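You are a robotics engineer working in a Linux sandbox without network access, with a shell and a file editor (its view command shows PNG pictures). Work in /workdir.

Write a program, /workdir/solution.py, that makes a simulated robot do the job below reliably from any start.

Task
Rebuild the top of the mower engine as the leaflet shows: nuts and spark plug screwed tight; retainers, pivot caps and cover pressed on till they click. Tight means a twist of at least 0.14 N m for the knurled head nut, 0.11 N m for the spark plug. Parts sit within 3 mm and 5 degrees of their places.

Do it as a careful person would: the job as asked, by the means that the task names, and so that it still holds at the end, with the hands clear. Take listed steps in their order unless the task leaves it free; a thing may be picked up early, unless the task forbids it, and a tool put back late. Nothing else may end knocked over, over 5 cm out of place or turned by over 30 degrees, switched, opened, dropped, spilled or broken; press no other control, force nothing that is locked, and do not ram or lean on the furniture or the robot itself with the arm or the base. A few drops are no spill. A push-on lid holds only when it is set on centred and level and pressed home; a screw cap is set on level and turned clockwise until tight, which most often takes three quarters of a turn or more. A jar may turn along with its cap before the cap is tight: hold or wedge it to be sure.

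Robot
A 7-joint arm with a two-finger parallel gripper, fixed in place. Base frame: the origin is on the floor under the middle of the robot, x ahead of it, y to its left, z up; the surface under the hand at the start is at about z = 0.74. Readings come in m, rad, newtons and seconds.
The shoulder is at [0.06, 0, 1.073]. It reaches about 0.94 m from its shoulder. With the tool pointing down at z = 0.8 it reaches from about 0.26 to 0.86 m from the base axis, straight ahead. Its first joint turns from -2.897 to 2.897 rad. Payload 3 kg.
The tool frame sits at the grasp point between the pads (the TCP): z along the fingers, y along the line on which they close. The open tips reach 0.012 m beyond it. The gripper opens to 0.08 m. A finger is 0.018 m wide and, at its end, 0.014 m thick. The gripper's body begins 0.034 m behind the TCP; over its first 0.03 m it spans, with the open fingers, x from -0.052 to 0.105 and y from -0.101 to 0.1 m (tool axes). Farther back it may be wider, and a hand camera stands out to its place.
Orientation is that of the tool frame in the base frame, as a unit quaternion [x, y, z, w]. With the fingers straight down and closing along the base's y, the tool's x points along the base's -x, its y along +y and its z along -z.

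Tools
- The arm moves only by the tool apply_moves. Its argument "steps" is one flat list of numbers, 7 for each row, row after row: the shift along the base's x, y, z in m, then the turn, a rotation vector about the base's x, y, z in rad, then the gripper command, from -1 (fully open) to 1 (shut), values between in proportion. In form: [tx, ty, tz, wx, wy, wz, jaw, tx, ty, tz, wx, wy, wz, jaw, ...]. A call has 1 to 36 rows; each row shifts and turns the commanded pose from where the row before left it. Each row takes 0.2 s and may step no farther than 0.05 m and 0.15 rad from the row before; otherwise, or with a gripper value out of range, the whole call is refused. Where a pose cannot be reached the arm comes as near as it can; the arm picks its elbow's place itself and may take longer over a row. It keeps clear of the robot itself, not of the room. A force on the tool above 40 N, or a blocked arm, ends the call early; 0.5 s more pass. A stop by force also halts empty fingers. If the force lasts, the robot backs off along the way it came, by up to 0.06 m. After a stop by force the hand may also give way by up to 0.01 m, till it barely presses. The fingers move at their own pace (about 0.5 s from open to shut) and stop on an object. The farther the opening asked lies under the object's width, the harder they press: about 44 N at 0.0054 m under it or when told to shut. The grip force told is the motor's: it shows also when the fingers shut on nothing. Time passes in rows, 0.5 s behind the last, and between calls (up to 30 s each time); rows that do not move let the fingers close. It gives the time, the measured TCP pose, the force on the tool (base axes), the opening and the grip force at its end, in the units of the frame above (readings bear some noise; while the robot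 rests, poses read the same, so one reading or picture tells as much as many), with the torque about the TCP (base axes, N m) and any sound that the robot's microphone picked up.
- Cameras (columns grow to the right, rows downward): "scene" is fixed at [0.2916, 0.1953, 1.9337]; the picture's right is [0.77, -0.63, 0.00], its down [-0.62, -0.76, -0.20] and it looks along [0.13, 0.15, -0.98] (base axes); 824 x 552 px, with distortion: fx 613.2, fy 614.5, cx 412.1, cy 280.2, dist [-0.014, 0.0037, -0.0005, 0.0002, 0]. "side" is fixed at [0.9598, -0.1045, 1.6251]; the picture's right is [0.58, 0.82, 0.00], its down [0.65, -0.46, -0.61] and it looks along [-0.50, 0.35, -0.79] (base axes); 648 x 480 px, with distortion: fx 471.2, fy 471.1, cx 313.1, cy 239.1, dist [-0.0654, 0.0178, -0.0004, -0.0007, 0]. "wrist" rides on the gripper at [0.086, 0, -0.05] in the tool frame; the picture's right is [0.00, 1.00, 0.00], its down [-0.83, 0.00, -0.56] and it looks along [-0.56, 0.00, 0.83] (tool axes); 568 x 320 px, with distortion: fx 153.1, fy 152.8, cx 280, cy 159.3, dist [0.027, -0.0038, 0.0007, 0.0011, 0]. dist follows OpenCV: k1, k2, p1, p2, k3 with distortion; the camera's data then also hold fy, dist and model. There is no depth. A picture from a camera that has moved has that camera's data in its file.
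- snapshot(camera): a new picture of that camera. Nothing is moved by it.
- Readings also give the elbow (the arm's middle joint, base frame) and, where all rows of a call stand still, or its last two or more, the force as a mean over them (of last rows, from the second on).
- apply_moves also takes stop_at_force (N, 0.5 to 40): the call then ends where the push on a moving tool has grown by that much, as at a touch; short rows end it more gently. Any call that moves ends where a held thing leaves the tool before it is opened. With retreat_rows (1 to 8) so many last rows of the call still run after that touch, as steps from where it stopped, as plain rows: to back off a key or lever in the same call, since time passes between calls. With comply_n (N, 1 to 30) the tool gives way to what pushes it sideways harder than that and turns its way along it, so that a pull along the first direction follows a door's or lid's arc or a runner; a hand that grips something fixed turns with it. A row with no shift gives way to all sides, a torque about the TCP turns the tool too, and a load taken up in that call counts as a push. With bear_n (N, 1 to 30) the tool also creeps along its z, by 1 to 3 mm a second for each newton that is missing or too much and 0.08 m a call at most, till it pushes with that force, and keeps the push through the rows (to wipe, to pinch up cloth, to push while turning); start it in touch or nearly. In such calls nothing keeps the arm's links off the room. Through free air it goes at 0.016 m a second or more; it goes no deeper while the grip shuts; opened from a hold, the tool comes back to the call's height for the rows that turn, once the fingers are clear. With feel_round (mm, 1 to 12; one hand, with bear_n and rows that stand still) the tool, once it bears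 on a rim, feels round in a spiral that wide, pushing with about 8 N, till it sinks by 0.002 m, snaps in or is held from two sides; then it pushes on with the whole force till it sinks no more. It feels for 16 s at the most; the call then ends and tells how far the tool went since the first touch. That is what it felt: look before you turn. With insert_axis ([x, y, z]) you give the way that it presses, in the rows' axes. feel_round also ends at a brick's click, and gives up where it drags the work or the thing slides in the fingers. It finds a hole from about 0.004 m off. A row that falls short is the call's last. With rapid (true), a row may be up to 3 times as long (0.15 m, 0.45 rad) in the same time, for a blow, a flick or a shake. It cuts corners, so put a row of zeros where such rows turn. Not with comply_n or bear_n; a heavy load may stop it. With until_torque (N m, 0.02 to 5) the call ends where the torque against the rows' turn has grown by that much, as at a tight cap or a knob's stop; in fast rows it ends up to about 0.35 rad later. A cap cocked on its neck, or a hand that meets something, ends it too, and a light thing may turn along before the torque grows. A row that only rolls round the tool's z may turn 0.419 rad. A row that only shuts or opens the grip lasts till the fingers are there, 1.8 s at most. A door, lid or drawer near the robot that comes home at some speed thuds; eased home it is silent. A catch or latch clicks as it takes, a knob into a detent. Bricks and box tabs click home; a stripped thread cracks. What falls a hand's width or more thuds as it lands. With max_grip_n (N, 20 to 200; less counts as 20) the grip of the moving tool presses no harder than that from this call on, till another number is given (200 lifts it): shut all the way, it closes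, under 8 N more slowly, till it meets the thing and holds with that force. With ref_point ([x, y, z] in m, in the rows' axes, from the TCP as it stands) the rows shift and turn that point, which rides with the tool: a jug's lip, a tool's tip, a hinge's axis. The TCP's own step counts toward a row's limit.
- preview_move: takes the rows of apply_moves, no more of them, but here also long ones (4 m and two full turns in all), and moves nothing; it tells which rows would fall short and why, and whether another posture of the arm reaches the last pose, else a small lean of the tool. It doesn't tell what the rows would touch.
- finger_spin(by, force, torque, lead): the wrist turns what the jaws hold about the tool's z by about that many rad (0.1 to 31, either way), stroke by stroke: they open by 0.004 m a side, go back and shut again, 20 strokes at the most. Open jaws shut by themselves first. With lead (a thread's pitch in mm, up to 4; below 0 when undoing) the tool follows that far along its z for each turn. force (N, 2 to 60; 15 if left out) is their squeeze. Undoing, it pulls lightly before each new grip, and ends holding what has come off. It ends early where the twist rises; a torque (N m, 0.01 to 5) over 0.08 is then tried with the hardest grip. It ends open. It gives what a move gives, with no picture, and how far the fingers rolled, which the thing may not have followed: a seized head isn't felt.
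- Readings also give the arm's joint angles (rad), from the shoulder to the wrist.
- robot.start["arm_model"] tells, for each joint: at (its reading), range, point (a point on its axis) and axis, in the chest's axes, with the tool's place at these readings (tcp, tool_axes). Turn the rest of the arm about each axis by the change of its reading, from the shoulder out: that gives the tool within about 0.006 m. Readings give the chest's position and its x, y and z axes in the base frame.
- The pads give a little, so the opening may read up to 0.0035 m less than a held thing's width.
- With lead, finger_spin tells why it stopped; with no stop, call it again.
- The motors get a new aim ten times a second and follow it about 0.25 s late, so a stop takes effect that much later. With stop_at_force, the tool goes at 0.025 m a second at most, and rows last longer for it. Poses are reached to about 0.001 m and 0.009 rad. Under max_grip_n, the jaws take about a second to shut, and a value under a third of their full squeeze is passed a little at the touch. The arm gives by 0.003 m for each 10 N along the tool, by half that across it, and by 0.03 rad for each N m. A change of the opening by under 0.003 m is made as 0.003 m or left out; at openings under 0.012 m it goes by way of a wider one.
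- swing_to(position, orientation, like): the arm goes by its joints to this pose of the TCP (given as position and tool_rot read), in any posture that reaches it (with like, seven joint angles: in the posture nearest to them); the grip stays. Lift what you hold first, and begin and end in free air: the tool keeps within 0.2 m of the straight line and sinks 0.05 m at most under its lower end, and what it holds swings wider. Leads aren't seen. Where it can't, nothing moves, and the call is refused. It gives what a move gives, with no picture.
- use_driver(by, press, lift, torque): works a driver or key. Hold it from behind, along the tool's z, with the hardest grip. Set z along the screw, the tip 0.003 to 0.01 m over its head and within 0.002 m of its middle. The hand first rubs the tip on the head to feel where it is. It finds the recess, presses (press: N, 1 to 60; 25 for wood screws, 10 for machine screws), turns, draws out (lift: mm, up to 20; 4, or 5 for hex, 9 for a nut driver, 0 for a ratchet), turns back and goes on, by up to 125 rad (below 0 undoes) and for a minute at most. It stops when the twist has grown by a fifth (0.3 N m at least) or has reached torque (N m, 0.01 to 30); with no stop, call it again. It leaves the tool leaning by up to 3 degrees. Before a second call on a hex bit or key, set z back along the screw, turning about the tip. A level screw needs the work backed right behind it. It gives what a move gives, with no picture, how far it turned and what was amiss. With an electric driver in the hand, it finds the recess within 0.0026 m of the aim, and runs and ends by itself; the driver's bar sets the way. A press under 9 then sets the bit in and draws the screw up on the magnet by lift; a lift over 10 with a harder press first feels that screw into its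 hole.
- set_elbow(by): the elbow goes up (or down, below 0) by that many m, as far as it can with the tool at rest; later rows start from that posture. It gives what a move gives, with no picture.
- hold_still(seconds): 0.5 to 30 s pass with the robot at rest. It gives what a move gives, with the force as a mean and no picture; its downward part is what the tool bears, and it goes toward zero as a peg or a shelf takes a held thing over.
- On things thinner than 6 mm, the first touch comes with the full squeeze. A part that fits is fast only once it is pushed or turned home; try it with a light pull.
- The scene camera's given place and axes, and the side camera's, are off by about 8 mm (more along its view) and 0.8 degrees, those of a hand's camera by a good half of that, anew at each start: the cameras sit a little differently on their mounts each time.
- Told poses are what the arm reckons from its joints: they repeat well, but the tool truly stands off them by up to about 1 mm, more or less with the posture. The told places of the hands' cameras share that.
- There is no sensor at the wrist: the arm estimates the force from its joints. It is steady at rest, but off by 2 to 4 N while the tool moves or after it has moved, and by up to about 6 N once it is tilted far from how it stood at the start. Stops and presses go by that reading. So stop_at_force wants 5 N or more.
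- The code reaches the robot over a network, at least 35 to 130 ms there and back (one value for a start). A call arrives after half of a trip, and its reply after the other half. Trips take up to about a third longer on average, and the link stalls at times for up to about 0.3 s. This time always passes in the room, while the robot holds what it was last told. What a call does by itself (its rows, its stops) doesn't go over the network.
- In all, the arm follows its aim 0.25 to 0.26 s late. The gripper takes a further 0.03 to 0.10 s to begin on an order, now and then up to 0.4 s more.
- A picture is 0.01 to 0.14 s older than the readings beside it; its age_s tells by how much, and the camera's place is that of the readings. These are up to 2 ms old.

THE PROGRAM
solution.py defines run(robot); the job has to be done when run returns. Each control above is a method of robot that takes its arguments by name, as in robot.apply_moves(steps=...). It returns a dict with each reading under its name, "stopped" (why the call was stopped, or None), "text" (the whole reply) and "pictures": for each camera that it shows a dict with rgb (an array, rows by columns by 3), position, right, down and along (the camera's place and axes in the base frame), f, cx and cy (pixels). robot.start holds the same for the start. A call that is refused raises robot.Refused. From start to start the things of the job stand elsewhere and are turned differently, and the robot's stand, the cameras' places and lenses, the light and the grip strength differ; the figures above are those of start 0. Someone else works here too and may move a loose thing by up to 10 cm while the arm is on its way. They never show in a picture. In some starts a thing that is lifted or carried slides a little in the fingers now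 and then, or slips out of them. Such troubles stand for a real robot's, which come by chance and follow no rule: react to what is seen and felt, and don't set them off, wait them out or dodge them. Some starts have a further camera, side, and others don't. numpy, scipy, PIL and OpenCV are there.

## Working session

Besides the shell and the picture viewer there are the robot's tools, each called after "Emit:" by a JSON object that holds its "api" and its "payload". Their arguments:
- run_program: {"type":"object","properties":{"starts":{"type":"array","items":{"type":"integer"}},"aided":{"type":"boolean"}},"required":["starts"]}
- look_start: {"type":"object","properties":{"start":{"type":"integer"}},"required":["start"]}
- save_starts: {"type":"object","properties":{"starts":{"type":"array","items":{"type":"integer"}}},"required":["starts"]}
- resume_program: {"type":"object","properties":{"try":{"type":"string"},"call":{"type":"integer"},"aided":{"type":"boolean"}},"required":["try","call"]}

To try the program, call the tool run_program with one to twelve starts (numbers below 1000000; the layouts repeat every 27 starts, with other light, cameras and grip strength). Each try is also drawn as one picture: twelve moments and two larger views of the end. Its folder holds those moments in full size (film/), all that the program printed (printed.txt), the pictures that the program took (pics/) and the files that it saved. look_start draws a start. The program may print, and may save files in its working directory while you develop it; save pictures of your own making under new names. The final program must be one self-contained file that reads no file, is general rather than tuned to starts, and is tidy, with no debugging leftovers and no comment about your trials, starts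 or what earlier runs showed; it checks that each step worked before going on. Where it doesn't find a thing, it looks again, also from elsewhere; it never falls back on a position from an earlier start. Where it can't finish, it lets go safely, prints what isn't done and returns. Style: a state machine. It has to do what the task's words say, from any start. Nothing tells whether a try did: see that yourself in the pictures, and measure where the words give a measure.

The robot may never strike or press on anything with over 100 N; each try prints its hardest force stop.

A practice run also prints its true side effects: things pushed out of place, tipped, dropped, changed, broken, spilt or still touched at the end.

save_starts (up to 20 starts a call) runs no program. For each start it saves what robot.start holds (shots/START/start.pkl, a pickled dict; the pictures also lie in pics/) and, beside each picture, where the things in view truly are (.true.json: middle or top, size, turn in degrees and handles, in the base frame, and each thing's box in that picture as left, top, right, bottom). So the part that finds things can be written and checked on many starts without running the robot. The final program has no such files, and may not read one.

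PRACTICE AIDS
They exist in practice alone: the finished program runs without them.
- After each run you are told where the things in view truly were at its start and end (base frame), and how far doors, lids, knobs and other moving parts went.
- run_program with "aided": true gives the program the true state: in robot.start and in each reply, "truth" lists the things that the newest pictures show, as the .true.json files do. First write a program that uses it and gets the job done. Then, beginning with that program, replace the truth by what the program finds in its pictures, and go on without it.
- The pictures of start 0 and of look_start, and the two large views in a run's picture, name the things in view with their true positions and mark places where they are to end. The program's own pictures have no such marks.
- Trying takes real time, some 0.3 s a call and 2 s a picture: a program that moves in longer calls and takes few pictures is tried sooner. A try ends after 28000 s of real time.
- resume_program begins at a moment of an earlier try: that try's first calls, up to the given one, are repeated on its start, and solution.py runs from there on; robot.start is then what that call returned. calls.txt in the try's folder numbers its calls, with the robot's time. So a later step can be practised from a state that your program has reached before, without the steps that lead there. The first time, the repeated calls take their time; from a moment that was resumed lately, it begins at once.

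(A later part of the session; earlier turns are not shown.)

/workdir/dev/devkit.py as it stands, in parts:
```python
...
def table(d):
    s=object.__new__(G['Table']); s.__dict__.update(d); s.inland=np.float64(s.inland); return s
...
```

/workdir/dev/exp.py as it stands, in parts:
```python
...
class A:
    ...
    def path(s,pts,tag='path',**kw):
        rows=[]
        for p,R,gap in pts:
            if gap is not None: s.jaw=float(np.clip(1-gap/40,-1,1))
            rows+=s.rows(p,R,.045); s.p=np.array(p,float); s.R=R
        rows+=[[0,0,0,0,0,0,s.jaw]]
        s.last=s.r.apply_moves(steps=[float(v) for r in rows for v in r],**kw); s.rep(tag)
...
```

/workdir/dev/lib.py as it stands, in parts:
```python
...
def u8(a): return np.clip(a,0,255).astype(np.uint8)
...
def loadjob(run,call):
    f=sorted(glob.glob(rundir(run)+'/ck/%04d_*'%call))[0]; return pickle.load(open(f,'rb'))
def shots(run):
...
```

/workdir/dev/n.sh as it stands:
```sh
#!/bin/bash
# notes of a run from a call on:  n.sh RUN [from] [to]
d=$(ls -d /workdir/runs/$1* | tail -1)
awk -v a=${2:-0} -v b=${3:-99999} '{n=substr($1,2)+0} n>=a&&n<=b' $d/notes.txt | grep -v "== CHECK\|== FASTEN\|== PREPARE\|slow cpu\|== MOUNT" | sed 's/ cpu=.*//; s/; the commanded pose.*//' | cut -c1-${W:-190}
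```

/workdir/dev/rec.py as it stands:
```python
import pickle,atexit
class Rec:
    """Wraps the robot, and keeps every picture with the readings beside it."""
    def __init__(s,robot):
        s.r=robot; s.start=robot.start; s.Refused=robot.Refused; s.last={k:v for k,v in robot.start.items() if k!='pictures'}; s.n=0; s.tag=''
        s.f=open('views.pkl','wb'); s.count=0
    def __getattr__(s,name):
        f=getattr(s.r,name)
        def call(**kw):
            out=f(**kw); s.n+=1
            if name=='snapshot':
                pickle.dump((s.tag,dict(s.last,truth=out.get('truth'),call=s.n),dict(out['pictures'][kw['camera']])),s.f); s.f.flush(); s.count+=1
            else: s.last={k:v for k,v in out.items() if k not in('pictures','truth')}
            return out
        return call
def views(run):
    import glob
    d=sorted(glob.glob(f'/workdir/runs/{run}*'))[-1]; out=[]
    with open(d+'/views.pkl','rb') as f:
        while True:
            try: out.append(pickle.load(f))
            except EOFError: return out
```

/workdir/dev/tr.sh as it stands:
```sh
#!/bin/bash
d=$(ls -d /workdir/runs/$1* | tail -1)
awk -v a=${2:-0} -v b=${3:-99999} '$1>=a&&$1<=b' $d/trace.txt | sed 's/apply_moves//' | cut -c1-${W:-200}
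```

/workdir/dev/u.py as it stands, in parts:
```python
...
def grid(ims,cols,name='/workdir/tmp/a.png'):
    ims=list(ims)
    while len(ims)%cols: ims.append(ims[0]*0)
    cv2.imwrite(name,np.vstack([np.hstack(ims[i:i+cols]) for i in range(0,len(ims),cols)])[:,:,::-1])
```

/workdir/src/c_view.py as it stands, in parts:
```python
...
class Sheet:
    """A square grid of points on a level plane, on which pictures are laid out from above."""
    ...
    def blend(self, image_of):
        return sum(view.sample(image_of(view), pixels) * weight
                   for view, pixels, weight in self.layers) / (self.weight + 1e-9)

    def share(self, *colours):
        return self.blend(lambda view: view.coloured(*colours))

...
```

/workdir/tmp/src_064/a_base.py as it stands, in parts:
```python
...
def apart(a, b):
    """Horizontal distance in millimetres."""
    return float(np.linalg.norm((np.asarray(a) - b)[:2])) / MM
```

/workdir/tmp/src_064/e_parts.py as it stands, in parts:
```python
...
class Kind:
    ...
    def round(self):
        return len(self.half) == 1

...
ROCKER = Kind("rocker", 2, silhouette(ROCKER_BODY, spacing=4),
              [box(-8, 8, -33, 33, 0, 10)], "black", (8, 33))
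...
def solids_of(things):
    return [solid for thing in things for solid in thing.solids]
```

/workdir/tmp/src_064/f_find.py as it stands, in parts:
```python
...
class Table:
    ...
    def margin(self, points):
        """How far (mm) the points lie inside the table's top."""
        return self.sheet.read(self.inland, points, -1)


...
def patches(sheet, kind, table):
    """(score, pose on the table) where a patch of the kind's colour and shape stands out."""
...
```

```bash
cd /workdir; cat src/f_find.py
```

```text
# ------------------------------------------------------------------------------------------------
# Finding things
# ------------------------------------------------------------------------------------------------

def find_deck(view, table):
    """The pose of the block's top face, known by the dark disc of its piston, or None."""
    sheet = Sheet([view], np.r_[view.camera.p[:2], table + DECK * MM], 460, 2.0)
    light = sheet.blend(lambda v: v.tint[..., 2])
    radius = np.linalg.norm(sheet.offsets(45), axis=-1)
    disc = radius < 46
    pattern = np.interp(radius, [17, 20, 31, 35], [-1.0, -0.55, -0.55, 0.0])
    pattern = np.float32((pattern - pattern[disc].mean()) * disc)
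    mean, seen = sheet.mean(light, disc)
    spread = np.maximum(sheet.mean(light ** 2, disc)[0] - mean ** 2, 0) + 1e-3
    score = cv2.filter2D(light, -1, pattern) / np.sqrt(spread * np.sum(pattern ** 2) * disc.sum())
    score *= (seen > 0.99) & (sheet.mean(sheet.share("grey", "black"), disc)[0] > 0.8)
    if score.max() < 0.6:
        return None
    middle = sheet.point(*np.unravel_index(score.argmax(), score.shape))
    poses = [Pose.flat(*middle, yaw * DEG) for yaw in range(0, 360, 3)]
    rows = np.vstack([frame(-60, 60, -49, 69, 0, 12, 10)] + [circle(x, ROD_Y, 0, 3.5, 8, 1) for x in SIDES])
    found = fit([view], deck_drawing, poses[np.argmax(contrast(view, poses, rows))], FLAT_ANY_HEIGHT)
    return found.pose if found.match > 0.5 else None


def aim_at_deck(view, deck):
    """The Fit whose mount makes the room's camera see the deck where it is known to be."""
    view.mount = np.zeros(6)
    poses = [deck.shifted(shift * MM) for shift in lattice(*[np.arange(-45, 46, 1.5)] * 2, (0,), 0)[:, :3]]
    seen = poses[np.argmax(contrast(view, poses, deck_drawing(deck.local(view.camera.p))))]
    view.mount[3:] = np.cross(*unit(view.told.local([seen.p, deck.p])))
    return fit([view], deck_drawing, deck, np.zeros(6), (2, 1.5, 1.5), calibrate=True)


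class Table:
    """The table's top within reach: all but stretches without wood that are wider than any part."""

    def __init__(self, views, deck, shoulder):
        self.top = deck(z=-DECK)[2]
        self.sheet = Sheet(views, deck(z=-DECK), 800, 4.0, Thing(BLOCK, deck).solids)
        bare = self.sheet.share("wood", "shade", "pale") < 0.5
        wide = ndimage.distance_transform_edt(bare, self.sheet.step) > 75
        self.inland = np.minimum(ndimage.distance_transform_edt(~wide, self.sheet.step) - 75,
                                 980 - np.linalg.norm((self.sheet.points - shoulder)[..., :2], axis=-1) / MM)

    def margin(self, points):
        """How far (mm) the points lie inside the table's top."""
        return self.sheet.read(self.inland, points, -1)


def find_leaflet(table, deck):
    """The leaflet on its stand, known by the long edge between its paper and the table, or None."""
    sheet = table.sheet
    allowed = np.all(abs(deck.local(sheet.points) - [0, 175, -DECK]) < [550, 275, 1], -1)
    paper, wood = sheet.share("grey", "black"), sheet.share("wood", "shade", "pale")
    offsets, found = sheet.offsets(250), []
    for yaw in deck.yaw + np.arange(-45, 46, 2) * DEG:
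        x, y, _ = np.moveaxis(offsets @ turn(UP, yaw), -1, 0)
        score = (allowed * sheet.mean(paper, (abs(x) < 212) & (abs(y - 16) < 12))[0]
                 * sheet.mean(wood, (abs(x) < 216) & (abs(y + 12) < 8))[0]
                 * (1 + sheet.mean(wood, (abs(abs(x) - 232) < 10) & (abs(y - 6) < 10))[0]) / 2)
        found.append((score.max(), Pose(sheet.point(*np.unravel_index(score.argmax(), score.shape)),
                                        turn(UP, yaw))))
    score, pose = max(found, key=lambda pair: pair[0])
    return Thing(LEAFLET, fit(sheet.views, leaflet_drawing, pose, FLAT).pose) if score > 0.55 else None


def patches(sheet, kind, table):
    """(score, pose on the table) where a patch of the kind's colour and shape stands out."""
    own, wood = sheet.share(kind.colour), sheet.share("wood", "shade", "pale")
    allowed = table.margin(sheet.points) > 8
    margin = 2 + 0.1 * min(kind.half)
    offsets = sheet.offsets(np.linalg.norm(kind.half) + 3 * margin + 6)
    best, best_yaw = np.zeros_like(own), np.zeros_like(own)
    for yaw in [0] if kind.round else np.arange(0, np.pi, min(12 * DEG, 8 / max(kind.half))):
        local = abs(offsets @ turn(UP, yaw))[..., :2]
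        out = np.linalg.norm(local, axis=-1) - kind.half if kind.round else (local - kind.half).max(-1)
        inner, outer = (out < -margin / 2) & (out > -22), (out > margin) & (out < 2 * margin + 4)
        inside, seen = sheet.mean(own, inner)
        score = ((inside - sheet.mean(own, outer)[0]) * (seen > 0.5) * allowed
                 * np.interp(sheet.mean(wood, outer)[0], [0.4, 0.72], [0, 1]))
        best_yaw[score > best] = yaw
        best = np.maximum(best, score)
    for _ in range(kind.count + 2):
        cell = np.unravel_index(best.argmax(), best.shape)
        if best[cell] > 0.35:
            yield best[cell], Pose.flat(*sheet.point(*cell)[:2], table.top, best_yaw[cell])
        cv2.circle(best, (int(cell[1]), int(cell[0])), int(max(*kind.half, 16) / sheet.step), 0, -1)


def nearest_views(views, point, hiding, count):
    """The closest few views that have the point in sight."""
    clear = [view for view in views
             if view.sample(view.clear_of(hiding), view.pixels(point[None]))[0] > 0.99]
    return sorted(clear, key=lambda view: np.linalg.norm(view.camera.p - point))[:count]


def find_things(views, wanted, known, table, middle, half):
    """Things lying on the table round middle, beside the known ones; wanted has counts by kind."""
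    found = []
    for kind, count in wanted.items():
        hiding = solids_of(known + found)
        sheet = Sheet(views, np.r_[middle[:2], table.top + kind.level * MM], half,
                      2.5 if min(kind.half) < 12 else 5.0, hiding)
        rated = []
        for score, patch in patches(sheet, kind, table):
            pose = patch @ kind.rest
            near = nearest_views(views, patch(z=kind.level), hiding, 3)
            if near and not kind.round:
                best = pinpoint(near, Thing(kind, pose), 16 if kind is PLUG else 6)
                score, pose = score * min(best.match / 0.7, 1), best.pose
            rated.append((score, Thing(kind, pose)))
        rated.sort(key=lambda pair: -pair[0])
        found += [thing for score, thing in rated[:count] if score > 0.4]
    return found


def colour_share(view, thing):
    """How much of what shows inside the thing's outline has the thing's colour."""
    mask = np.zeros_like(view.open)
    view.paint(mask, thing.pose.points(thing.kind.core), 1.0)
    mask *= view.open
    colours = ("grey", "black") if thing.kind is PLUG else (thing.kind.colour,)
    return np.sum(mask * view.coloured(*colours)) / (mask.sum() + 1)


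def pinpoint(views, thing, reach=8, ways=None):
    """The best fit of the thing's drawing within reach (mm) of where it is thought to be."""
    kind, ways, fits = thing.kind, ways or thing.kind.ways, []
    small = min(kind.half) < 12
    shifts = lattice(*[np.arange(-reach, reach + 1, 1.0 if kind.round else 2.0)] * 2, (0,), 0)[:, :3]
    slews = np.arange(-reach - 4, reach + 5, 4) * DEG if small and not kind.round else [0]
    for way in range(ways):
        patch = thing.patch.moved(yaw=2 * np.pi * way / ways)
        slewed = [patch.moved(yaw=slew) @ kind.rest for slew in slews]
        poses = [pose.shifted(shift * MM) for pose in slewed for shift in shifts]
        score = sum(contrast(view, poses, kind.drawing((patch @ kind.rest).local(view.camera.p)), kind.colour)
                    for view in views)
        found = fit(views, kind.drawing, poses[np.argmax(score)], ROUND if kind.round else FLAT,
                    (3, 2, 1.5) if small else (6, 4, 3, 2, 1.5))
        fits.append((found.match + score.max() / len(views) + 0.04 * (way == 0), found))
    return max(fits, key=lambda pair: pair[0])[1]


def pinpoint_rod(view, pose):
    """The fit of a rod that stands loosely in its holder; one picture tells only where its top is."""
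    across = unit(np.cross(view.camera.p - pose.p, UP))
    poses = [Pose(pose.p + foot * across * MM, turn(np.cross(UP, top - foot * across), 1 / ROD_LENGTH) @ pose.R)
             for foot in np.arange(-6, 7, 2) for top in lattice(*[np.arange(-12, 12.1, 1.5)] * 2, (0,), 0)[:, :3]]
    eye = pose.local(view.camera.p)
    score = contrast(view, poses, ROD.drawing(eye)) + (contrast(view, poses, rod_top_drawing(eye))
                                                       - contrast(view, poses, past_rod_drawing(eye))) / 2
    found = fit([view], ROD.drawing, poses[np.argmax(score)], (0.002, 0.002, 0, 0.03, 0.03, 0), (3, 2, 1.5))
    return replace(found, pose=Pose(found.pose(z=ROD_LENGTH), pose.R).moved(z=-ROD_LENGTH))


def thin_lines(view):
    """How much each pixel looks like a thin line of steel, and the rays to the ends of such lines."""
    steel = cv2.GaussianBlur(view.tint @ np.float32([0, 1, -0.6]), (0, 0), 0.7)
    ridge = np.minimum(cv2.morphologyEx(steel, cv2.MORPH_TOPHAT, np.ones((9, 9))) / 0.3, 1) * view.open
    lines = cv2.HoughLinesP(np.uint8(ridge > 0.5), 1, DEG, 18, minLineLength=18, maxLineGap=3)
    return ridge, np.zeros((0, 2, 3)) if lines is None else view.rays(lines).reshape(-1, 2, 3)


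def rod_guesses(views, known, table):
    """Yields further rods, the likeliest first, that would account for thin lines in several pictures."""
    views = [view.without(solids_of(thing for thing in known if thing.kind is not HOLDER)) for view in views]
    lines, ends = {view: thin_lines(view) for view in views}, np.zeros((0, 2, 3))
    for a, b in itertools.permutations(views, 2):
        rays, planes = lines[a][1], np.cross(lines[b][1][:, 0], lines[b][1][:, 1])
        depths = planes @ (b.camera.p - a.camera.p) / (rays @ planes.T + 1e-12)
        pairs = (a.camera.p + rays[:, None] * np.moveaxis(depths, 2, 1)[..., None]).reshape(-1, 2, 3)
        pairs = pairs[(abs(np.linalg.norm(pairs[:, 1] - pairs[:, 0], axis=1) / MM - 100) < 38)
                      & (abs((pairs[..., 2] - table.top) / MM - 75) < 82).all(1)]
        ends = np.vstack([ends, pairs, pairs[:, ::-1]])[:30000]
    if not len(ends):
        return
    points = ends[:, :1] + unit(ends[:, 1:] - ends[:, :1]) * np.linspace(0, ROD_LENGTH, 21)[:, None] * MM
    pixels = {view: view.pixels(points) for view in views}
    score = (sum(view.sample(lines[view][0], pixels[view]).mean(1) for view in views)
             / (sum(view.sample(view.open, pixels[view]).mean(1) for view in views) + 1))
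    rods = solids_of(thing for thing in known if thing.kind.proper is ROD)
    score *= np.maximum(*(room(rods, points[:, [k]], np.zeros(1)) for k in (5, 15))) > 8
    score *= table.margin(points[:, 10]) > 0
    while score.max() > 0.42:
        best = points[score.argmax()]
        note("rod guess", score=score.max())
        yield rod_between(*sorted(best[[0, -1]], key=lambda end: end[2]))
        score[np.linalg.norm(points[:, 10] - best[10], axis=1) < 60 * MM] = 0


def rod_between(low, high):
    """The rod, standing or lying, that has these ends."""
    axis = unit(high - low)
    across = unit(np.cross(UP, axis) + [1e-9, 0, 0])
    return Thing(ROD if axis[2] > 0.75 else LYING_ROD, Pose(low, np.c_[across, np.cross(axis, across), axis]))


def fit_rod(views, rod, freedom):
    """The fit of a rod, which may show lighter or darker than what is behind it."""
    drawings = [partial(whole_rod_drawing, sign=sign, hidden=25 * (rod.kind is ROD)) for sign in (0, 1)]
    poses = [rod.pose.moved(x, 0, z) for x in np.arange(-6, 7, 1.5) for z in np.arange(-21, 22, 1.5)]
    eyes = {view: rod.pose.local(view.camera.p) for view in views}
    score = sum(contrast(view, poses, drawings[0](eye)) - contrast(view, poses, past_rod_drawing(eye)) / 2
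                for view, eye in eyes.items())
    return max((fit(views, drawing, poses[np.argmax(score)], freedom, (4, 3, 2, 1.5, 1.5)) for drawing in drawings),
               key=lambda found: found.match)


def recognise(views, thing):
    """(kind, pose) that tell whether the thing stands as it should, or how it has fallen."""
    proper, rated = thing.kind.proper, []
    for kind in [proper] + [kind for kind in FALLEN if kind.proper is proper]:
        found = pinpoint(views, Thing(kind, thing.patch @ kind.rest), 12, 1 if kind.round else 12)
        note("form", kind.name, tilt=kind.rest.tilt / DEG, match=found.match, seen=found.seen)
        rated.append((found.match + 0.06 * (kind is proper), kind, found.pose))
    return max(rated, key=lambda entry: entry[0])[1:]
```

```bash
cd /workdir; dev/n.sh 065_start109 455 475 | cut -c1-200; dev/tr.sh 065_start109 460 472 | cut -c1-260; dev/n.sh 065_start116 905 917 | cut -c1-200; dev/tr.sh 065_start116 905 917 | cut -c1-260; echo; cat runs/065_*/notes.txt | grep "arrived" | sed 's/.*off=//' | sort -n | awk '{a[NR]=$1} END {print NR, a[int(NR*.5)], a[int(NR*.75)], a[int(NR*.9)], a[int(NR*.95)], a[NR]}'; cat runs/065_*/notes.txt | grep -c "over ok=0";  cat runs/065_*/notes.txt | grep -c "drift"; cat runs/061_*/notes.txt | grep -c "drift"
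```

```text
[456 v38 t863] !! {'stopped': 'stopped in row 3: the torque grew by the amount asked
[456 v38 t863] stall 18 turned=8.2 gone=24.9 gap=16.3 twist=0.10
[459 v39 t866] inspect nut None 0 match=0.87 seen=1.00 at=(-0.15,-0.26,0.00) turn=0.00 share=0.84
[459 v39 t866] == FETCH nut
[462 v39 t878] drift planned=(-1.27,0.50,1.24,2.8,-1.27,0.49,1.43) got=(-0.87,0.19,0.95,2.9,-0.81,0.22,1.12)
[463 v40 t878] sight nut match=0.97 seen=1.00 share=0.94 moved=3.8
[467 v40 t885] grip nut gap=16.8 force=30.4 miss=(0.29,0.00,0.10) cost=0.00
[471 v40 t898] over ok=1 far=152.5
[471 v40 t898] swing refused a=(-1.96,0.76,2.4,2.5,-0.53,1.25,1.01) b=(0.29,-0.53,-0.00,2.6,0.00,1.11,-2.3)
[471 v40 t898] swing refused a=(-1.96,0.76,2.4,2.5,-0.53,1.25,1.01) b=(0.28,0.13,-0.00,1.77,0.00,1.24,-0.94)
[471 v40 t898] swing refused a=(-1.96,0.76,2.4,2.5,-0.53,1.25,1.01) b=(0.32,0.12,-0.00,1.68,0.00,1.34,-0.17)
[471 v40 t898] TROUBLE the arm finds no way to swing 
[471 v40 t898] == RECOVER nut
[472 v40 t901] carry lift=0 far=152.8 got=156
[474 v40 t906] over ok=1 far=0.86
460  n6  t870.0 p[0.5035, 0.1523, 1.0747] F[0.9, -0.2, -1.6] T[0.14, -0.13, -0.12] g0.0243 0.1 q[0.229, -0.237, 0.096, 2.325, 0.028, 1.054, -1.513] 
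461 swing_to n0  t874.0 p[0.6552, 0.1753, 1.0831] F[0.6, 0.4, -1.3] T[-0.06, -0.25, -0.17] g0.0243 0.1 q[-0.719, 0.459, 1.182, 1.744, -0.445, 1.244, 0.834] 
462  n15  t878.4 p[0.373, 0.0925, 0.8039] F[1.4, -1.3, 0.9] T[0.09, -0.07, -0.22] g0.0283 0.0 q[-0.873, 0.194, 0.946, 2.876, -0.812, 0.22, 1.124] 
464  n3  t879.8 p[0.3617, 0.0872, 0.7858] F[0.9, 0.5, 0.9] T[-0.13, -0.09, -0.1] g0.0283 0.1 q[-0.691, 0.253, 0.7, 2.857, -1.072, 0.187, 1.318] 
465  n10 {'stop_at_force': 8} t882.5 p[0.3487, 0.0841, 0.7588] F[2.0, 0.2, 0.2] T[-0.17, -0.06, 0.0] g0.0283 0.0 q[-0.546, 0.365, 0.501, 2.796, -1.435, 0.176, 1.618] 
466  n3  t883.7 p[0.3487, 0.0841, 0.7588] F[1.9, 0.1, 0.3] T[-0.16, -0.07, 0.0] g0.0283 0.2 q[-0.546, 0.365, 0.501, 2.796, -1.435, 0.176, 1.618] 
467  n1  t884.7 p[0.3487, 0.0841, 0.7588] F[2.2, 0.6, 1.0] T[-0.22, -0.04, 0.01] g0.0168 30.4 q[-0.545, 0.365, 0.499, 2.794, -1.435, 0.176, 1.627] 
468  n6  t886.5 p[0.3703, 0.09, 0.8035] F[2.8, -1.7, -2.3] T[0.18, 0.01, -0.09] g0.0168 30.0 q[-0.836, 0.175, 0.906, 2.894, -0.775, 0.19, 1.096] 
469  n4 {'stop_at_force': 12} t888.3 p[0.3731, 0.0916, 0.8033] F[1.7, -1.3, -1.2] T[0.05, -0.09, -0.08] g0.0168 30.0 q[-0.826, 0.183, 0.899, 2.883, -0.78, 0.197, 1.101] 
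470  n27 {'stop_at_force': 12} t894.7 p[0.3733, 0.0918, 0.9236] F[0.8, -1.1, -0.7] T[0.24, 0.02, -0.12] g0.0168 29.8 q[-2.026, 0.635, 2.161, 2.885, -0.752, 0.805, 1.082] 
471  n13  t898.0 p[0.4242, 0.107, 1.0823] F[0.7, -0.8, -0.9] T[0.1, -0.16, -0.21] g0.0168 29.9 q[-1.96, 0.759, 2.363, 2.532, -0.532, 1.255, 1.011] 
472  n12 {'stop_at_force': 20} t901.4 p[0.4245, 0.1063, 1.1274] F[1.3, -1.5, -1.3] T[0.11, -0.08, -0.23] g0.0168 30.1 q[-1.96, 0.777, 2.423, 2.44, -0.489, 1.368, 0.997] 
[909 v57 t1662] grip retainer gap=18.2 force=35.7 miss=(0.04,0.00,0.00) cost=0.00
[910 v57 t1664] carry lift=0 far=257.9 got=0
[910 v57 t1664] carry lift=45 far=257.9 got=0
[916 v57 t1689] over ok=1 far=549.7
[916 v57 t1689] swing refused a=(-2.3,-0.52,1.92,1.74,0.51,1.26,-0.51) b=(-0.18,0.22,0.00,1.76,-0.00,1.16,1.58)
[916 v57 t1689] swing refused a=(-2.3,-0.52,1.92,1.74,0.51,1.26,-0.51) b=(-0.18,0.22,-0.00,1.18,-0.00,1.75,0.69)
[916 v57 t1689] swing refused a=(-2.3,-0.52,1.92,1.74,0.51,1.26,-0.51) b=(-0.13,0.42,0.00,0.60,-0.00,2.1,0.21)
[916 v57 t1689] TROUBLE the arm finds no way to swing 
[916 v57 t1689] == RECOVER retainer
[917 v57 t1692] carry lift=0 far=549.7 got=552
905  n3  t1656.1 p[0.3354, -0.0538, 0.7847] F[-0.9, 0.3, 0.1] T[-0.06, -0.18, -0.03] g0.0294 0.0 q[-2.564, -0.176, 2.672, 2.946, 1.098, 0.091, -0.979] 
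906  n10 {'stop_at_force': 8} t1658.7 p[0.3354, -0.0541, 0.7544] F[-0.9, 0.7, 0.4] T[-0.05, -0.13, -0.02] g0.0294 0.1 q[-2.41, -0.391, 2.588, 2.813, 1.602, 0.202, -1.388] 
907  n3  t1659.9 p[0.3355, -0.0541, 0.7545] F[-1.0, 0.4, 0.4] T[-0.02, -0.13, -0.02] g0.0294 0.0 q[-2.412, -0.391, 2.588, 2.813, 1.602, 0.202, -1.388] 
908  n3  t1661.2 p[0.3358, -0.0536, 0.7545] F[-0.3, 0.6, 0.8] T[-0.1, -0.16, 0.0] g0.0294 0.0 q[-2.377, -0.398, 2.56, 2.813, 1.606, 0.216, -1.384] 
909  n1  t1662.2 p[0.3358, -0.0536, 0.7545] F[-0.3, 0.5, 0.8] T[-0.1, -0.15, 0.0] g0.0182 35.7 q[-2.377, -0.4, 2.56, 2.813, 1.606, 0.216, -1.384] 
910  n6  t1664.0 p[0.3356, -0.053, 0.8043] F[0.7, 1.1, -0.1] T[-0.13, 0.02, -0.02] g0.0182 35.8 q[-1.908, -0.086, 1.946, 3.025, 0.728, 0.115, -0.686] 
911  n4 {'stop_at_force': 12} t1665.6 p[0.3369, -0.0535, 0.8052] F[1.3, 0.5, 0.1] T[-0.11, 0.06, -0.08] g0.0182 36.5 q[-1.855, -0.086, 1.89, 3.023, 0.716, 0.12, -0.679] 
912  n4 {'stop_at_force': 12} t1667.2 p[0.3369, -0.0535, 0.8052] F[1.2, 0.5, 0.0] T[-0.1, 0.05, -0.07] g0.0182 35.6 q[-1.855, -0.086, 1.89, 3.023, 0.716, 0.12, -0.679] 
913  n36 {'stop_at_force': 12} t1675.1 p[0.4741, -0.0786, 0.9166] F[0.2, 0.3, -0.1] T[-0.14, -0.11, -0.05] g0.0182 36.1 q[-1.473, -0.374, 1.351, 2.618, 0.585, 0.695, -0.609] 
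914  n36 {'stop_at_force': 12} t1682.9 p[0.6107, -0.104, 1.0278] F[-1.2, 1.2, -2.0] T[-0.16, -0.26, -0.07] g0.0182 35.9 q[-2.023, -0.382, 1.745, 2.065, 0.435, 1.051, -0.492] 
915  n19 {'stop_at_force': 12} t1687.3 p[0.6709, -0.1149, 1.0771] F[-0.3, 0.3, -0.2] T[-0.03, -0.1, -0.08] g0.0182 35.9 q[-2.292, -0.511, 1.909, 1.745, 0.504, 1.253, -0.51] 
916  n5  t1688.9 p[0.6735, -0.1131, 1.0775] F[0.1, -0.8, -0.1] T[0.03, -0.12, 0.03] g0.0182 35.7 q[-2.299, -0.518, 1.915, 1.735, 0.51, 1.258, -0.508] 
917  n12 {'stop_at_force': 20} t1692.3 p[0.6733, -0.1127, 1.1219] F[-0.6, 0.6, -1.7] T[0.03, -0.11, -0.1] g0.0182 36.2 q[-2.288, -0.492, 1.876, 1.653, 0.478, 1.354, -0.485] 

234 0.18 0.26 0.37 0.48 0.72
5
72
27
```

```bash
cd /workdir; dev/n.sh 065_start110 60 260 | cut -c1-180 | head -60
```

```text
[62 v15 t120] holder match=1.00 seen=1.00 moved=(-1.96,-1.25,0.00)
[62 v15 t120] slot match=1.00 seen=0.90 lean=(5.1,-13.4,-0.74)
[62 v15 t120] slot match=1.00 seen=0.89 lean=(-3.1,-12.6,-0.60)
[62 v15 t120] relocate head at=(-176.6,-104.3,-126.0)
[66 v16 t129] sight head match=0.71 seen=1.00 share=0.81 moved=2.2
[71 v16 t137] grip head gap=59.9 force=35.6 miss=(-0.16,-0.00,0.10) cost=0.00
[72 v16 t139] carry lift=0 far=703.3 got=0
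[72 v16 t139] carry lift=45 far=703.3 got=0
[73 v16 t144] over ok=1 far=674.3
[75 v16 t153] arrived off=0.52
[81 v16 t165] relocate cover at=(-398.7,-97.3,-160.0)
[85 v17 t173] sight cover match=0.95 seen=0.94 share=0.85 moved=1.62
[91 v17 t182] grip cover gap=67.0 force=36.2 miss=(0.14,-0.00,0.50) cost=0.00
[92 v17 t184] carry lift=0 far=663.9 got=228
[93 v17 t188] carry lift=45 far=438.5 got=0
[94 v17 t192] over ok=1 far=413.2
[96 v17 t199] arrived off=0.39
[109 v19 t220] sight gasket match=0.91 seen=1.00 share=0.74 moved=2.1
[115 v19 t231] rail gap=9.2
[118 v19 t238] == FETCH gasket
[120 v20 t239] measure gasket match=0.86 seen=0.92 at=(0.02,2.8,0.37) turn=(-0.22,0.03,0.59)
[120 v20 t239] measure gasket's stand match=0.81 seen=0.38 at=(0.63,-3.2,0.00) turn=(0.00,0.00,0.33)
[120 v20 t239] offset left=(-34.2,-26.0,0.00) yaw=0.26 tilt=0.22
[123 v20 t245] gasket touch above=0.30
[127 v21 t253] measure gasket match=0.88 seen=0.94 at=(4.6,5.2,-0.01) turn=(0.61,0.07,-0.30)
[127 v21 t253] measure gasket's stand match=0.92 seen=0.21 at=(-2.1,0.15,0.00) turn=(0.00,0.00,0.08)
[127 v21 t253] offset left=(-12.9,-9.9,0.00) yaw=-0.12 tilt=0.41
[130 v21 t258] gasket touch above=0.40
[134 v22 t263] measure gasket match=0.95 seen=1.00 at=(-2.0,-1.20,0.75) turn=(-0.76,-0.37,-0.27)
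[134 v22 t263] measure gasket's stand match=0.71 seen=0.55 at=(0.09,-0.90,0.00) turn=(0.00,0.00,-0.30)
[134 v22 t263] offset left=(0.05,-1.10,0.00) yaw=-0.09 tilt=0.45
[139 v23 t276] leaning slant=0.00 match=0.90 seen=0.97 edge=(0.97,37.9,5.5) turn=(-0.66,48.7,0.23) foot=(41.1,9.1,-8.9)
[141 v23 t280] pinch gap=1.10
[141 v23 t280] held tcp=(-59.0,11.0,-0.75)
[144 v24 t286] over ok=1 far=212.1
[146 v24 t292] arrived off=0.15
[149 v25 t297] held gasket aimed=0.92 match=0.93 at=(6.8,0.65,-0.01) turn=0.41 steep=0.92
[159 v26 t318] inspect gasket 90 0 match=0.66 seen=0.93 at=(0.47,1.12,0.00) turn=-0.03 share=0.65
[169 v26 t336] rail gap=9.2
[172 v26 t342] == FETCH head
[176 v27 t354] sight head match=0.13 seen=1.00 share=0.17 moved=4.4
[180 v28 t362] search head moved=90.8 at=(564.8,-25.5,-160.0) tilt=0.00
[180 v28 t362] relocate head at=(571.2,-31.9,-126.0)
[182 v29 t364] search head moved=0.85 at=(565.7,-25.6,-160.0) tilt=0.00
[182 v29 t364] bred head spare=-99.0 q4=0.71 swivel=-0.80 n=0
[182 v29 t364] bred head spare=-99.0 q4=0.71 swivel=-0.80 n=0
[182 v29 t364] bred head spare=-99.0 q4=0.71 swivel=-0.80 n=0
[182 v29 t364] bred head spare=-99.0 q4=0.71 swivel=-0.80 n=0
[182 v29 t364] TROUBLE the head cannot be reached 
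[182 v29 t364] == RECOVER head
[183 v29 t376] == FETCH head
[183 v29 t376] relocate head at=(572.0,-32.1,-126.0)
[185 v30 t379] search head moved=0.62 at=(565.7,-26.3,-160.0) tilt=0.00
[185 v30 t379] bred head spare=-99.0 q4=0.72 swivel=-0.80 n=0
[185 v30 t379] bred head spare=-99.0 q4=0.72 swivel=-0.80 n=0
[185 v30 t379] bred head spare=-99.0 q4=0.72 swivel=-0.80 n=0
[185 v30 t379] bred head spare=-99.0 q4=0.72 swivel=-0.80 n=0
[185 v30 t379] TROUBLE the head cannot be reached 
[185 v30 t379] == RECOVER head
[186 v30 t391] == FETCH head
```

```bash
cd /workdir; dev/n.sh 065_start116 1066 1110 | cut -c1-180; dev/n.sh 065_start109 1085 1186 | cut -c1-180 | grep -v "holder\|slot"; ls runs/065_start124/ck | tail -22 | head -8; cat tmp/v.py
```

```text
[1067 v74 t1989] grip rocker gap=15.4 force=36.1 miss=(0.02,-0.00,0.20) cost=0.00
[1069 v74 t1994] !! {'stopped': 'stopped in row 15: the held thing left the tool
[1069 v74 t1994] TROUBLE the arm was stopped on its way 
[1069 v74 t1994] == RECOVER rocker
[1075 v75 t2004] search rocker moved=40.2 at=(157.1,233.4,-160.0) tilt=0.00
[1083 v77 t2024] form rocker tilt=0.00 match=0.64 seen=1.00
[1083 v77 t2024] form rocker tilt=90.0 match=0.39 seen=1.00
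[1083 v77 t2024] form rocker tilt=180.0 match=0.99 seen=1.00
[1083 v77 t2024] == FETCH rocker
[1087 v78 t2037] sight rocker match=0.89 seen=1.00 share=0.50 moved=0.10
[1093 v78 t2046] grip rocker gap=65.6 force=36.1 miss=(-0.16,-0.00,-0.28) cost=0
[1096 v78 t2054] over ok=1 far=35.5
[1098 v78 t2058] arrived off=0.01
[1108 v79 t2082] TROUBLE the rocker is not where it was 
[1108 v79 t2082] == RECOVER rocker
[1109 v79 t2085] == SURVEY rocker
[1085 v78 t1978] grip rocker gap=65.5 force=29.8 miss=(0.78,-0.00,0.17) cost=0
[1088 v78 t1986] over ok=1 far=22.2
[1089 v78 t1992] !! {'stopped': 'the held thing left the tool
[1089 v78 t1992] TROUBLE a swing was stopped 
[1089 v78 t1992] == RECOVER rocker
[1095 v79 t2004] TROUBLE the rocker is not where it was 
[1095 v79 t2004] == RECOVER rocker
[1096 v79 t2008] == SURVEY rocker
[1129 v87 t2067] drift planned=(0.14,0.07,-0.00,2.2,-0.00,0.23,-3.1) got=(0.34,0.07,-0.20,2.2,0.05,0.24,-3.2)
[1133 v88 t2072] drift planned=(-0.18,0.02,-0.00,2.3,-0.00,0.22,-3.1) got=(0.16,0.02,-0.34,2.3,0.00,0.21,-3.1)
[1158 v95 t2112] == FETCH rocker
[1162 v96 t2129] sight rocker match=0.68 seen=1.00 share=0.78 moved=7.7
[1168 v96 t2138] grip rocker gap=15.5 force=30.1 miss=(-0.38,0.00,-0.10) cost=0.00
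[1169 v96 t2139] carry lift=0 far=102.5 got=108
[1170 v96 t2142] !! {'stopped': 'stopped in row 10: the held thing left the tool
[1170 v96 t2142] TROUBLE the arm was stopped on its way 
[1170 v96 t2142] == RECOVER rocker
[1176 v97 t2156] search rocker moved=30.1 at=(-226.1,10.6,-160.0) tilt=0.00
[1184 v99 t2175] form rocker tilt=0.00 match=0.86 seen=1.00
[1184 v99 t2175] form rocker tilt=90.0 match=0.30 seen=1.00
[1184 v99 t2175] form rocker tilt=180.0 match=0.60 seen=1.00
[1184 v99 t2175] == SURVEY rocker
1617_PREPARE.pkl
1617_RECOVER.pkl
1618_SURVEY.pkl
1680_FETCH.pkl
1680_PREPARE.pkl
1680_RECOVER.pkl
1681_SURVEY.pkl
1743_FETCH.pkl
import sys; sys.path.insert(0,'/workdir/dev')
from lib import *
# usage: v.py run:idx ...
ims=[]; cache={}
for a in sys.argv[1:]:
    run,idx=a.split(':')
    V=cache.setdefault(run,None) or shots(run); cache[run]=V
    for i in idx.split(','):
        v=V[int(i)]; ims.append(label(full(v,k=1.16),f'{run} v{i} c{v.call} {v.tag[:40]}',s=.45))
grid(ims,2)
```

```bash
cd /workdir; cat src/c_view.py src/d_fit.py
```

```text
# ------------------------------------------------------------------------------------------------
# Pictures
# ------------------------------------------------------------------------------------------------

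class View:
    """One picture with its lens and place. mount is the camera's offset from its told place."""

    def __init__(self, picture, mount=None, hand=None, gap=80.0):
        self.rgb = np.asarray(picture["rgb"], np.float32)
        self.height, self.width = self.rgb.shape[:2]
        self.focal = np.array([picture["f"], picture.get("fy", picture["f"])])
        self.centre = np.array([picture["cx"], picture["cy"]])
        self.lens = np.array(picture.get("dist", np.zeros(5)), float)
        axes = np.transpose([picture[k] for k in ("right", "down", "along")])
        self.told = Pose(picture["position"], Rotation.from_matrix(axes).as_matrix())
        self.mount = np.zeros(6) if mount is None else mount
        self.hand, self.gap = hand, gap
        self.widest = 1.08 * np.linalg.norm([self.width, self.height] / self.focal) / 2
        self.cache = {}

    @property
    def camera(self):
        return self.told @ Pose(self.mount[:3], turn(self.mount[3:], 1))

    def pixels(self, points, camera=None):
        """Where the points show; those outside the lens's field go far off the picture."""
        d = (camera or self.camera).local(points)
        xy = d[..., :2] / np.maximum(d[..., 2:], 1e-3)
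        r = np.sum(xy * xy, -1, keepdims=True)
        outside = r > self.widest ** 2
        r = np.minimum(r, self.widest ** 2)
        k1, k2, p1, p2, k3 = self.lens
        bent = (xy * (1 + r * (k1 + r * (k2 + r * k3)) + 2 * xy[..., :1] * p2 + 2 * xy[..., 1:] * p1)
                + r * [p2, p1])
        straight = xy / np.maximum(1, abs(xy).max(-1, keepdims=True) / 20)
        return np.where(outside, straight, bent) * self.focal + self.centre

    def rays(self, pixels):
        matrix = np.array([[self.focal[0], 0, self.centre[0]], [0, self.focal[1], self.centre[1]],
                           [0, 0, 1]])
        xy = cv2.undistortPoints(np.asarray(pixels, float).reshape(-1, 1, 2), matrix, self.lens)
        return unit(np.c_[xy[:, 0], np.ones(len(xy))] @ self.camera.R.T)

    def on_plane(self, pixels, z):
        rays, eye = self.rays(pixels), self.camera.p
        return eye + rays * ((z - eye[2]) / np.minimum(rays[:, 2:], -1e-3))

    def sample(self, image, pixels, border=0.0):
        at = np.asarray(pixels, np.float32)
        flat = at.reshape(-1, at.shape[-2] if at.ndim > 2 else 1, 2)
        got = cv2.remap(image, flat, None, cv2.INTER_LINEAR, borderValue=(border,) * 4)
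        return got.reshape(at.shape[:-1] + image.shape[2:])

    def paint(self, mask, points, value=0.0, grow=0):
        """Fills the outline of a convex set of points."""
        a, b = np.triu_indices(len(points), 1)
        share = np.linspace(0, 1, 9)[:, None, None]
        points = (points[a] * share + points[b] * (1 - share)).reshape(-1, 3)
        points = points[self.camera.local(points)[:, 2] > 5]
        if len(points) > 2:
            hull = cv2.convexHull(np.int32(self.pixels(points) * 16))
            cv2.fillConvexPoly(mask, hull, value, shift=4)
            if grow:
                cv2.polylines(mask, [hull], True, value, 2 * grow, shift=4)

    @property
    def open(self):
        """1 where the picture shows the room, 0 at its border and on the robot's own fingers."""
        if "open" not in self.cache:
            mask = np.zeros((self.height, self.width), np.float32)
            mask[3:-3, 3:-3] = 1
            if self.hand is not None:
                for side, piece in itertools.product((-1, 1), FINGER_OUTLINE):
                    corners = (piece + [0, self.gap / 2, 0]) * [1, side, 1]
                    self.paint(mask, self.hand.points(corners), grow=1)
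                mask[int(self.pixels(self.hand(24, 0, -34))[1]) - 6:] = 0
            self.cache["open"] = mask
        return self.cache["open"]

    @property
    def tint(self):
        """Redness, blueness and lightness as logarithms, zero for the table's wood."""
        if "tint" not in self.cache:
            r, g, b = np.moveaxis(np.log(self.rgb + 6), 2, 0)
            tint = np.dstack([r - g, b - g, (r + g) / 2])
            wood = (tint[..., 0] > 0.12) & (tint[..., 0] < 0.35) & (tint[..., 1] < -0.33)
            base = np.median(tint[wood], axis=0) if wood.mean() > 0.02 else (0.22, -0.43, 5.1)
            self.cache["tint"] = (tint - base).astype(np.float32)
        return self.cache["tint"]

    def coloured(self, *names):
        """1 where the nearest of the COLOURS is one of these."""
        if "colour" not in self.cache:
            self.cache["colour"] = np.argmin([np.sum(((self.tint - tint) * [1, 1, 0.3]) ** 2, -1)
                                              for tint in COLOURS.values()], 0)
        return np.float32([name in names for name in COLOURS])[self.cache["colour"]]

    def clear_of(self, solids):
        """Like open, but also 0 where one of the solids stands in the way."""
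        mask = self.open.copy()
        for solid in solids:
            self.paint(mask, solid.corners(), grow=1)
        return mask

    def without(self, solids):
        """The same picture, with what these solids cover left out."""
        view = copy(self)
        view.cache = dict(self.cache, open=self.clear_of(solids))
        return view


COLOURS = {"wood": (0, 0, 0), "shade": (0.02, -0.02, -0.6), "pale": (-0.04, 0.16, 0.05),
           "grey": (-0.2, 0.36, 0), "black": (-0.16, 0.35, -1.2), "blue": (-0.32, 0.72, -1.1),
           "brass": (0.08, -0.5, -0.3), "copper": (0.36, -0.2, -0.35), "red": (0.5, 0.06, -0.45)}


FINGER_OUTLINE = [box_points((-9.5, 0, -7), (9.5, 14.5, 12.5)),
                  np.vstack([box_points((-10, 7, -7), (10, 15, -6)),
                             box_points((-11, 12, -36), (11, 28, -34))])]


class Sheet:
    """A square grid of points on a level plane, on which pictures are laid out from above."""

    def __init__(self, views, middle, half, step, hiding=()):
        self.views, self.middle, self.step = views, np.array(middle, float), step
        self.size = 2 * int(half / step) + 1
        self.points = self.point(*np.indices((self.size, self.size)))
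        self.layers = []
        for view in views:
            pixels = view.pixels(self.points)
            distance = np.linalg.norm(self.points - view.camera.p, axis=-1)
            steep = (view.camera.p[2] - self.middle[2]) / distance
            weight = view.sample(view.clear_of(hiding), pixels) * (steep > 0.4) / distance ** 3
            self.layers.append((view, pixels, np.float32(weight)))
        self.weight = sum(weight for _, _, weight in self.layers)
        self.seen = np.float32(self.weight > 0)

    def point(self, i, j):
        offset = np.stack(np.broadcast_arrays(i - self.size // 2, j - self.size // 2, 0), -1)
        return self.middle + offset * self.step * MM

    def read(self, image, points, beyond):
        """The values that an image on the grid has at these points."""
        cells = (np.asarray(points) - self.middle)[..., :2] / MM / self.step + self.size // 2
        return ndimage.map_coordinates(image, np.moveaxis(cells, -1, 0), order=1, cval=beyond)

    def blend(self, image_of):
        return sum(view.sample(image_of(view), pixels) * weight
                   for view, pixels, weight in self.layers) / (self.weight + 1e-9)

    def share(self, *colours):
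        return self.blend(lambda view: view.coloured(*colours))

    def mean(self, image, stencil):
        """The mean of the image under the stencil at each cell, and how much of it is in sight."""
        stencil = np.float32(stencil) / np.sum(stencil)
        seen = cv2.filter2D(self.seen, -1, stencil, borderType=cv2.BORDER_CONSTANT)
        return cv2.filter2D(image, -1, stencil, borderType=cv2.BORDER_CONSTANT) / (seen + 1e-3), seen

    def offsets(self, reach):
        """Offsets (mm) of the cells of a stencil from its middle."""
        cells = np.arange(-int(reach / self.step) - 1, int(reach / self.step) + 2) * self.step
        return np.stack(np.meshgrid(cells, cells, [0.0], indexing="ij"), -1)[:, :, 0]


# ------------------------------------------------------------------------------------------------
# Fitting a drawing to pictures. A drawing is a function of the eye's place in the part's frame. It
# gives rows of point, outward direction, tangent and sign (+1: lighter outside, 0: any contrast).
# ------------------------------------------------------------------------------------------------

def edge_rows(points, outward, tangent, sign):
    points = np.atleast_2d(points)
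    return np.column_stack([points, np.broadcast_to(outward, points.shape),
                            np.broadcast_to(tangent, points.shape), np.full(len(points), sign)])


def ring(x, y, z, radius, count=24):
    angle = np.arange(count) * 2 * np.pi / count
    return np.c_[x + radius * np.cos(angle), y + radius * np.sin(angle), np.full(count, z)]


def circle(x, y, z, radius, count, sign):
    outward = ring(0, 0, 0, 1, count)
    return edge_rows(ring(x, y, z, radius, count), outward, np.cross(UP, outward), sign)


def line(a, b, outward, count, sign):
    share = (np.arange(count)[:, None] + 0.5) / count
    return edge_rows(a + share * np.subtract(b, a), outward, unit(np.subtract(b, a)), sign)


def frame(x0, x1, y0, y1, z, corner, count, sign=0):
    """The straight parts of a rectangle's outline."""
    return np.vstack([line((x0 + corner, y0, z), (x1 - corner, y0, z), (0, -1, 0), count, sign),
                      line((x0 + corner, y1, z), (x1 - corner, y1, z), (0, 1, 0), count, sign),
                      line((x0, y0 + corner, z), (x0, y1 - corner, z), (-1, 0, 0), count, sign),
                      line((x1, y0 + corner, z), (x1, y1 - corner, z), (1, 0, 0), count, sign)])


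def rounded(x0, x1, y0, y1, z, corner, count):
    """A rectangle's whole outline with its round corners."""
    arcs = circle(0, 0, z, corner, 16, 0)[np.arange(16) % 4 > 0]
    arcs[:, :2] += np.where(arcs[:, :2] > 0, [x1 - corner, y1 - corner], [x0 + corner, y0 + corner])
    return np.vstack([frame(x0, x1, y0, y1, z, corner, count), arcs])


def flanks(x, y, radius, bottom, top, eye, count):
    """The two side edges of an upright cylinder."""
    toward = np.arctan2(eye[1] - y, eye[0] - x)
    spread = np.arccos(min(radius / np.hypot(eye[0] - x, eye[1] - y), 0.99))
    return np.vstack([line((x, y, bottom) + radius * out, (x, y, top) + radius * out, out, count, 0)
                      for out in (heading(toward - spread), heading(toward + spread))])


def turned(*profile):
    """Points on a solid of revolution round z, from (radius, z) pairs."""
    return np.vstack([ring(0, 0, z, radius) for radius, z in profile])


def slab(x0, x1, y0, y1, z0, z1, corner):
    """Points on a box with rounded upright edges."""
    return np.vstack([ring(x, y, z, corner, 16) for x in (x0 + corner, x1 - corner)
                      for y in (y0 + corner, y1 - corner) for z in (z0, z1)])


def outline(bodies, eye, spacing, sign=0):
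    """The silhouette of a union of convex bodies, each given as points."""
    ahead = unit(np.vstack(bodies).mean(0) - eye)
    across = unit(np.cross(ahead, np.eye(3)[np.argmin(abs(ahead))]))
    basis = np.c_[across, np.cross(ahead, across)]

    def flat(points):
        return np.float32(1000 * ((points - eye) @ basis) / ((points - eye) @ ahead)[:, None])

    hulls = [body[cv2.convexHull(flat(body), returnPoints=False)[:, 0]] for body in bodies]
    rows = []
    for hull in hulls:
        steps = np.roll(hull, -1, 0) - hull
        ends = np.cumsum(np.linalg.norm(np.cross(steps, unit(hull - eye)), axis=1)) + 1e-9
        along = np.arange(spacing / 2, ends[-1], spacing)
        k = np.searchsorted(ends, along)
        points = hull[k] + steps[k] * (1 - (ends[k] - along) / np.diff(ends, prepend=0)[k])[:, None]
        outward = unit(np.cross(steps[k], points - eye))
        outward *= np.sign(np.sum(outward * (points - hull.mean(0)), 1))[:, None]
        free = np.ones(len(points), bool)
        for other in (flat(h) for h in hulls if h is not hull):
            free &= [cv2.pointPolygonTest(other, tuple(map(float, q)), False) < 0
                     for q in flat(points + 0.5 * outward)]
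        rows.append(edge_rows(points, outward, unit(steps[k]), sign)[free])
    return np.vstack(rows)


def edge_normals(view, pose, rows, camera=None):
    """Each row's pixel and the outward direction of its edge in the picture."""
    at, out, along = view.pixels(pose.points(np.stack(
        [rows[:, :3], rows[:, :3] + 0.1 * rows[:, 3:6], rows[:, :3] + 0.1 * rows[:, 6:9]])), camera)
    normal = unit((along - at)[:, ::-1] * [-1, 1])
    return at, normal * np.sign(np.sum((out - at) * normal, 1))[:, None]


def edge_strength(change, sign):
    return np.where(sign == 0, np.linalg.norm(change, axis=-1) / 1.73, change.mean(-1) * sign)


def find_edges(view, pose, rows, reach, camera):
    """The strongest edge within reach (pixels) of each row: pixel, normal and weight."""
    at, normal = edge_normals(view, pose, rows, camera)
    offsets = np.arange(-reach - 1.5, reach + 1.51, 0.25)
    probes = at[:, None] + offsets[:, None] * normal[:, None]
    profile = view.sample(view.rgb, probes)
    slope = ndimage.gaussian_filter1d(profile, 1.8, axis=1, order=1)[:, 5:-5] * 4
    strength = edge_strength(slope, rows[:, 9:]) * 100 / (profile.mean((1, 2))[:, None] + 30)
    k = np.argmax(strength * (1 - 0.3 * (offsets[5:-5] / reach) ** 2), 1)
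    k = np.clip(k, 1, strength.shape[1] - 2)
    a, b, c = (strength[np.arange(len(k)), k + i] for i in (-1, 0, 1))
    shift = offsets[5:-5][k] + 0.25 * np.clip(0.5 * (a - c) / np.minimum(a - 2 * b + c, -1e-6), -2, 2)
    seen = view.sample(view.open, probes[:, [5, len(offsets) // 2, -6]]).min(1) > 0.99
    found = seen & (b > 2) & (b > 0.97 * np.maximum(a, c))
    return at + normal * shift[:, None], normal, found * np.minimum(b / 9, 1), seen


def contrast(view, poses, rows, colour=""):
    """How well the picture shows the drawing's edges, and its colour inside them, at many poses."""
    sides = np.stack([rows[:, :3] - rows[:, 3:6] * 2, rows[:, :3] + rows[:, 3:6] * 2])
    at = view.pixels(np.array([pose.points(sides) for pose in poses]))
    inner, outer = np.moveaxis(view.sample(view.rgb, at), 1, 0)
    own = view.sample(view.coloured(colour), at)
    strength = edge_strength(outer - inner, rows[:, 9]) / ((outer + inner).mean(-1) / 2 + 30)
    return np.mean((np.clip(strength / 0.2, -0.5, 1) + own[:, 0] - own[:, 1])
                   * view.sample(view.open, at).min(1), 1)


FLAT = (0.02, 0.02, 0, 0, 0, 0.3)
FLAT_ANY_HEIGHT = (0.02, 0.02, 0.02, 0, 0, 0.3)
FREE = (0.02, 0.02, 0.02, 0.2, 0.2, 0.3)
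ROUND = (0.02, 0.02, 0, 0, 0, 0)
WIDE_SEARCH = (11, 8, 6, 4, 3, 2, 1.5)


@dataclass(eq=False)
class Fit:
    pose: Pose
    match: float    # share of the edges in sight that lie where the drawing has them
    seen: float     # share of the drawing that is in sight
    mount: np.ndarray


def fit(views, drawing, pose, freedom, reaches=(5, 3, 2, 1.5), axes=np.eye(3), calibrate=False):
    """Moves pose till the drawing lies on the pictures' edges.

    freedom is how far it is expected to shift along and turn about the given axes (0: not at
    all). With calibrate the offset of the camera on its mount is found along with it.
    """
    count = len(views)
    spread = np.r_[freedom, np.full(6, 0.01 * calibrate), np.tile(np.repeat([3e-4, 6e-4], 3), count)]
    spread = np.maximum(spread, 1e-8)
    x = np.zeros(len(spread))

    def placed(x):
        return Pose(pose.p + axes @ x[:3], turn(axes @ x[3:6], 1) @ pose.R)

    def camera(x, i):
        offset = views[i].mount + x[6:12] + x[12 + 6 * i:18 + 6 * i]
        return views[i].told @ Pose(offset[:3], turn(offset[3:], 1))

    def misses(x, i):
        at, normal = edges[i][:2]
        return np.sum((views[i].pixels(placed(x).points(rows[i][:, :3]), camera(x, i)) - at) * normal, 1)

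    for reach in reaches:
        rows = [drawing(placed(x).local(view.camera.p)) for view in views]
        edges = [find_edges(view, placed(x), rows[i], reach, camera(x, i))
                 for i, view in enumerate(views)]
        slopes = []
        for i in range(count):
            here, slope = misses(x, i), np.zeros((len(rows[i]), len(x)))
            for j in np.flatnonzero(spread[:6] > 1e-8).tolist() + list(range(6, 12)):
                slope[:, j] = (misses(x + 1e-6 * np.eye(len(x))[j], i) - here) / 1e-6
            slope[:, 12 + 6 * i:18 + 6 * i] = slope[:, 6:12]
            slopes.append(slope)
        slope, trust = np.vstack(slopes), np.concatenate([e[2] for e in edges])
        miss = np.concatenate([misses(x, i) for i in range(count)])
        for width in np.array([1, 0.7, 0.5, 0.35, 0.35]) * reach:
            weight = trust / (1 + (miss / width) ** 2) ** 2 / 0.35 ** 2
            step = -np.linalg.solve(slope.T @ (slope * weight[:, None]) + np.diag(spread ** -2.0),
                                    slope.T @ (weight * miss) + x / spread ** 2)
            x, miss = x + step, miss + slope @ step
    seen = np.concatenate([e[3] for e in edges])
    return Fit(placed(x), np.sum((abs(miss) < 0.7) & (trust > 0)) / max(seen.sum(), 1), seen.mean(),
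               views[0].mount + x[6:12])
```

```bash
cd /workdir; cat > tmp/s1.py <<'E'
import sys; sys.path.insert(0,'/workdir/dev')
from lib import *
ims=[]
for run,call,a,b,P in (('065_start124',1428,151,165,(0.692,0.089)),('065_start116',1171,80,94,(0.681,0.214)),('065_start109',1246,100,114,(0.563,0.418))):
    job=loadjob(run,call); V=shots(run)[a:b+1]; V=[v for v in V if 'survey' in v.tag]; print(run,len(V))
    p=np.r_[P,job.level+.005]; hiding=solids_of(job.fixed+job.mounted)
    print([(t.kind.name,round(apart(t.pose.p,p))) for t in job.things if apart(t.pose.p,p)<200], job.table.margin(p[None]))
    for h in (hiding,()):
        s=Sheet(V,p,150,1.0,h); im=u8(np.dstack([s.blend(lambda v:v.rgb[...,k]) for k in range(3)])); ims.append(im)
    ims.append(u8(np.dstack([s.share('black'),s.share('wood','shade','pale'),s.share('grey')])*255))
    s=Sheet(V,p,150,2.5,hiding); print([(round(float(sc),2),round(apart(q.p,p))) for sc,q in patches(s,ROCKER,job.table)])
grid(ims,3)
E
python tmp/s1.py
```

```text
065_start124 15
[] [174.16211916]
[]
065_start116 15
[('pivot cap', 116)] [174.35558342]
[(0.37, 5)]
065_start109 15
[("gasket's stand", 30), ('nut', 169), ('nut', 179)] [93.96851355]
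[(0.38, 15)]
```

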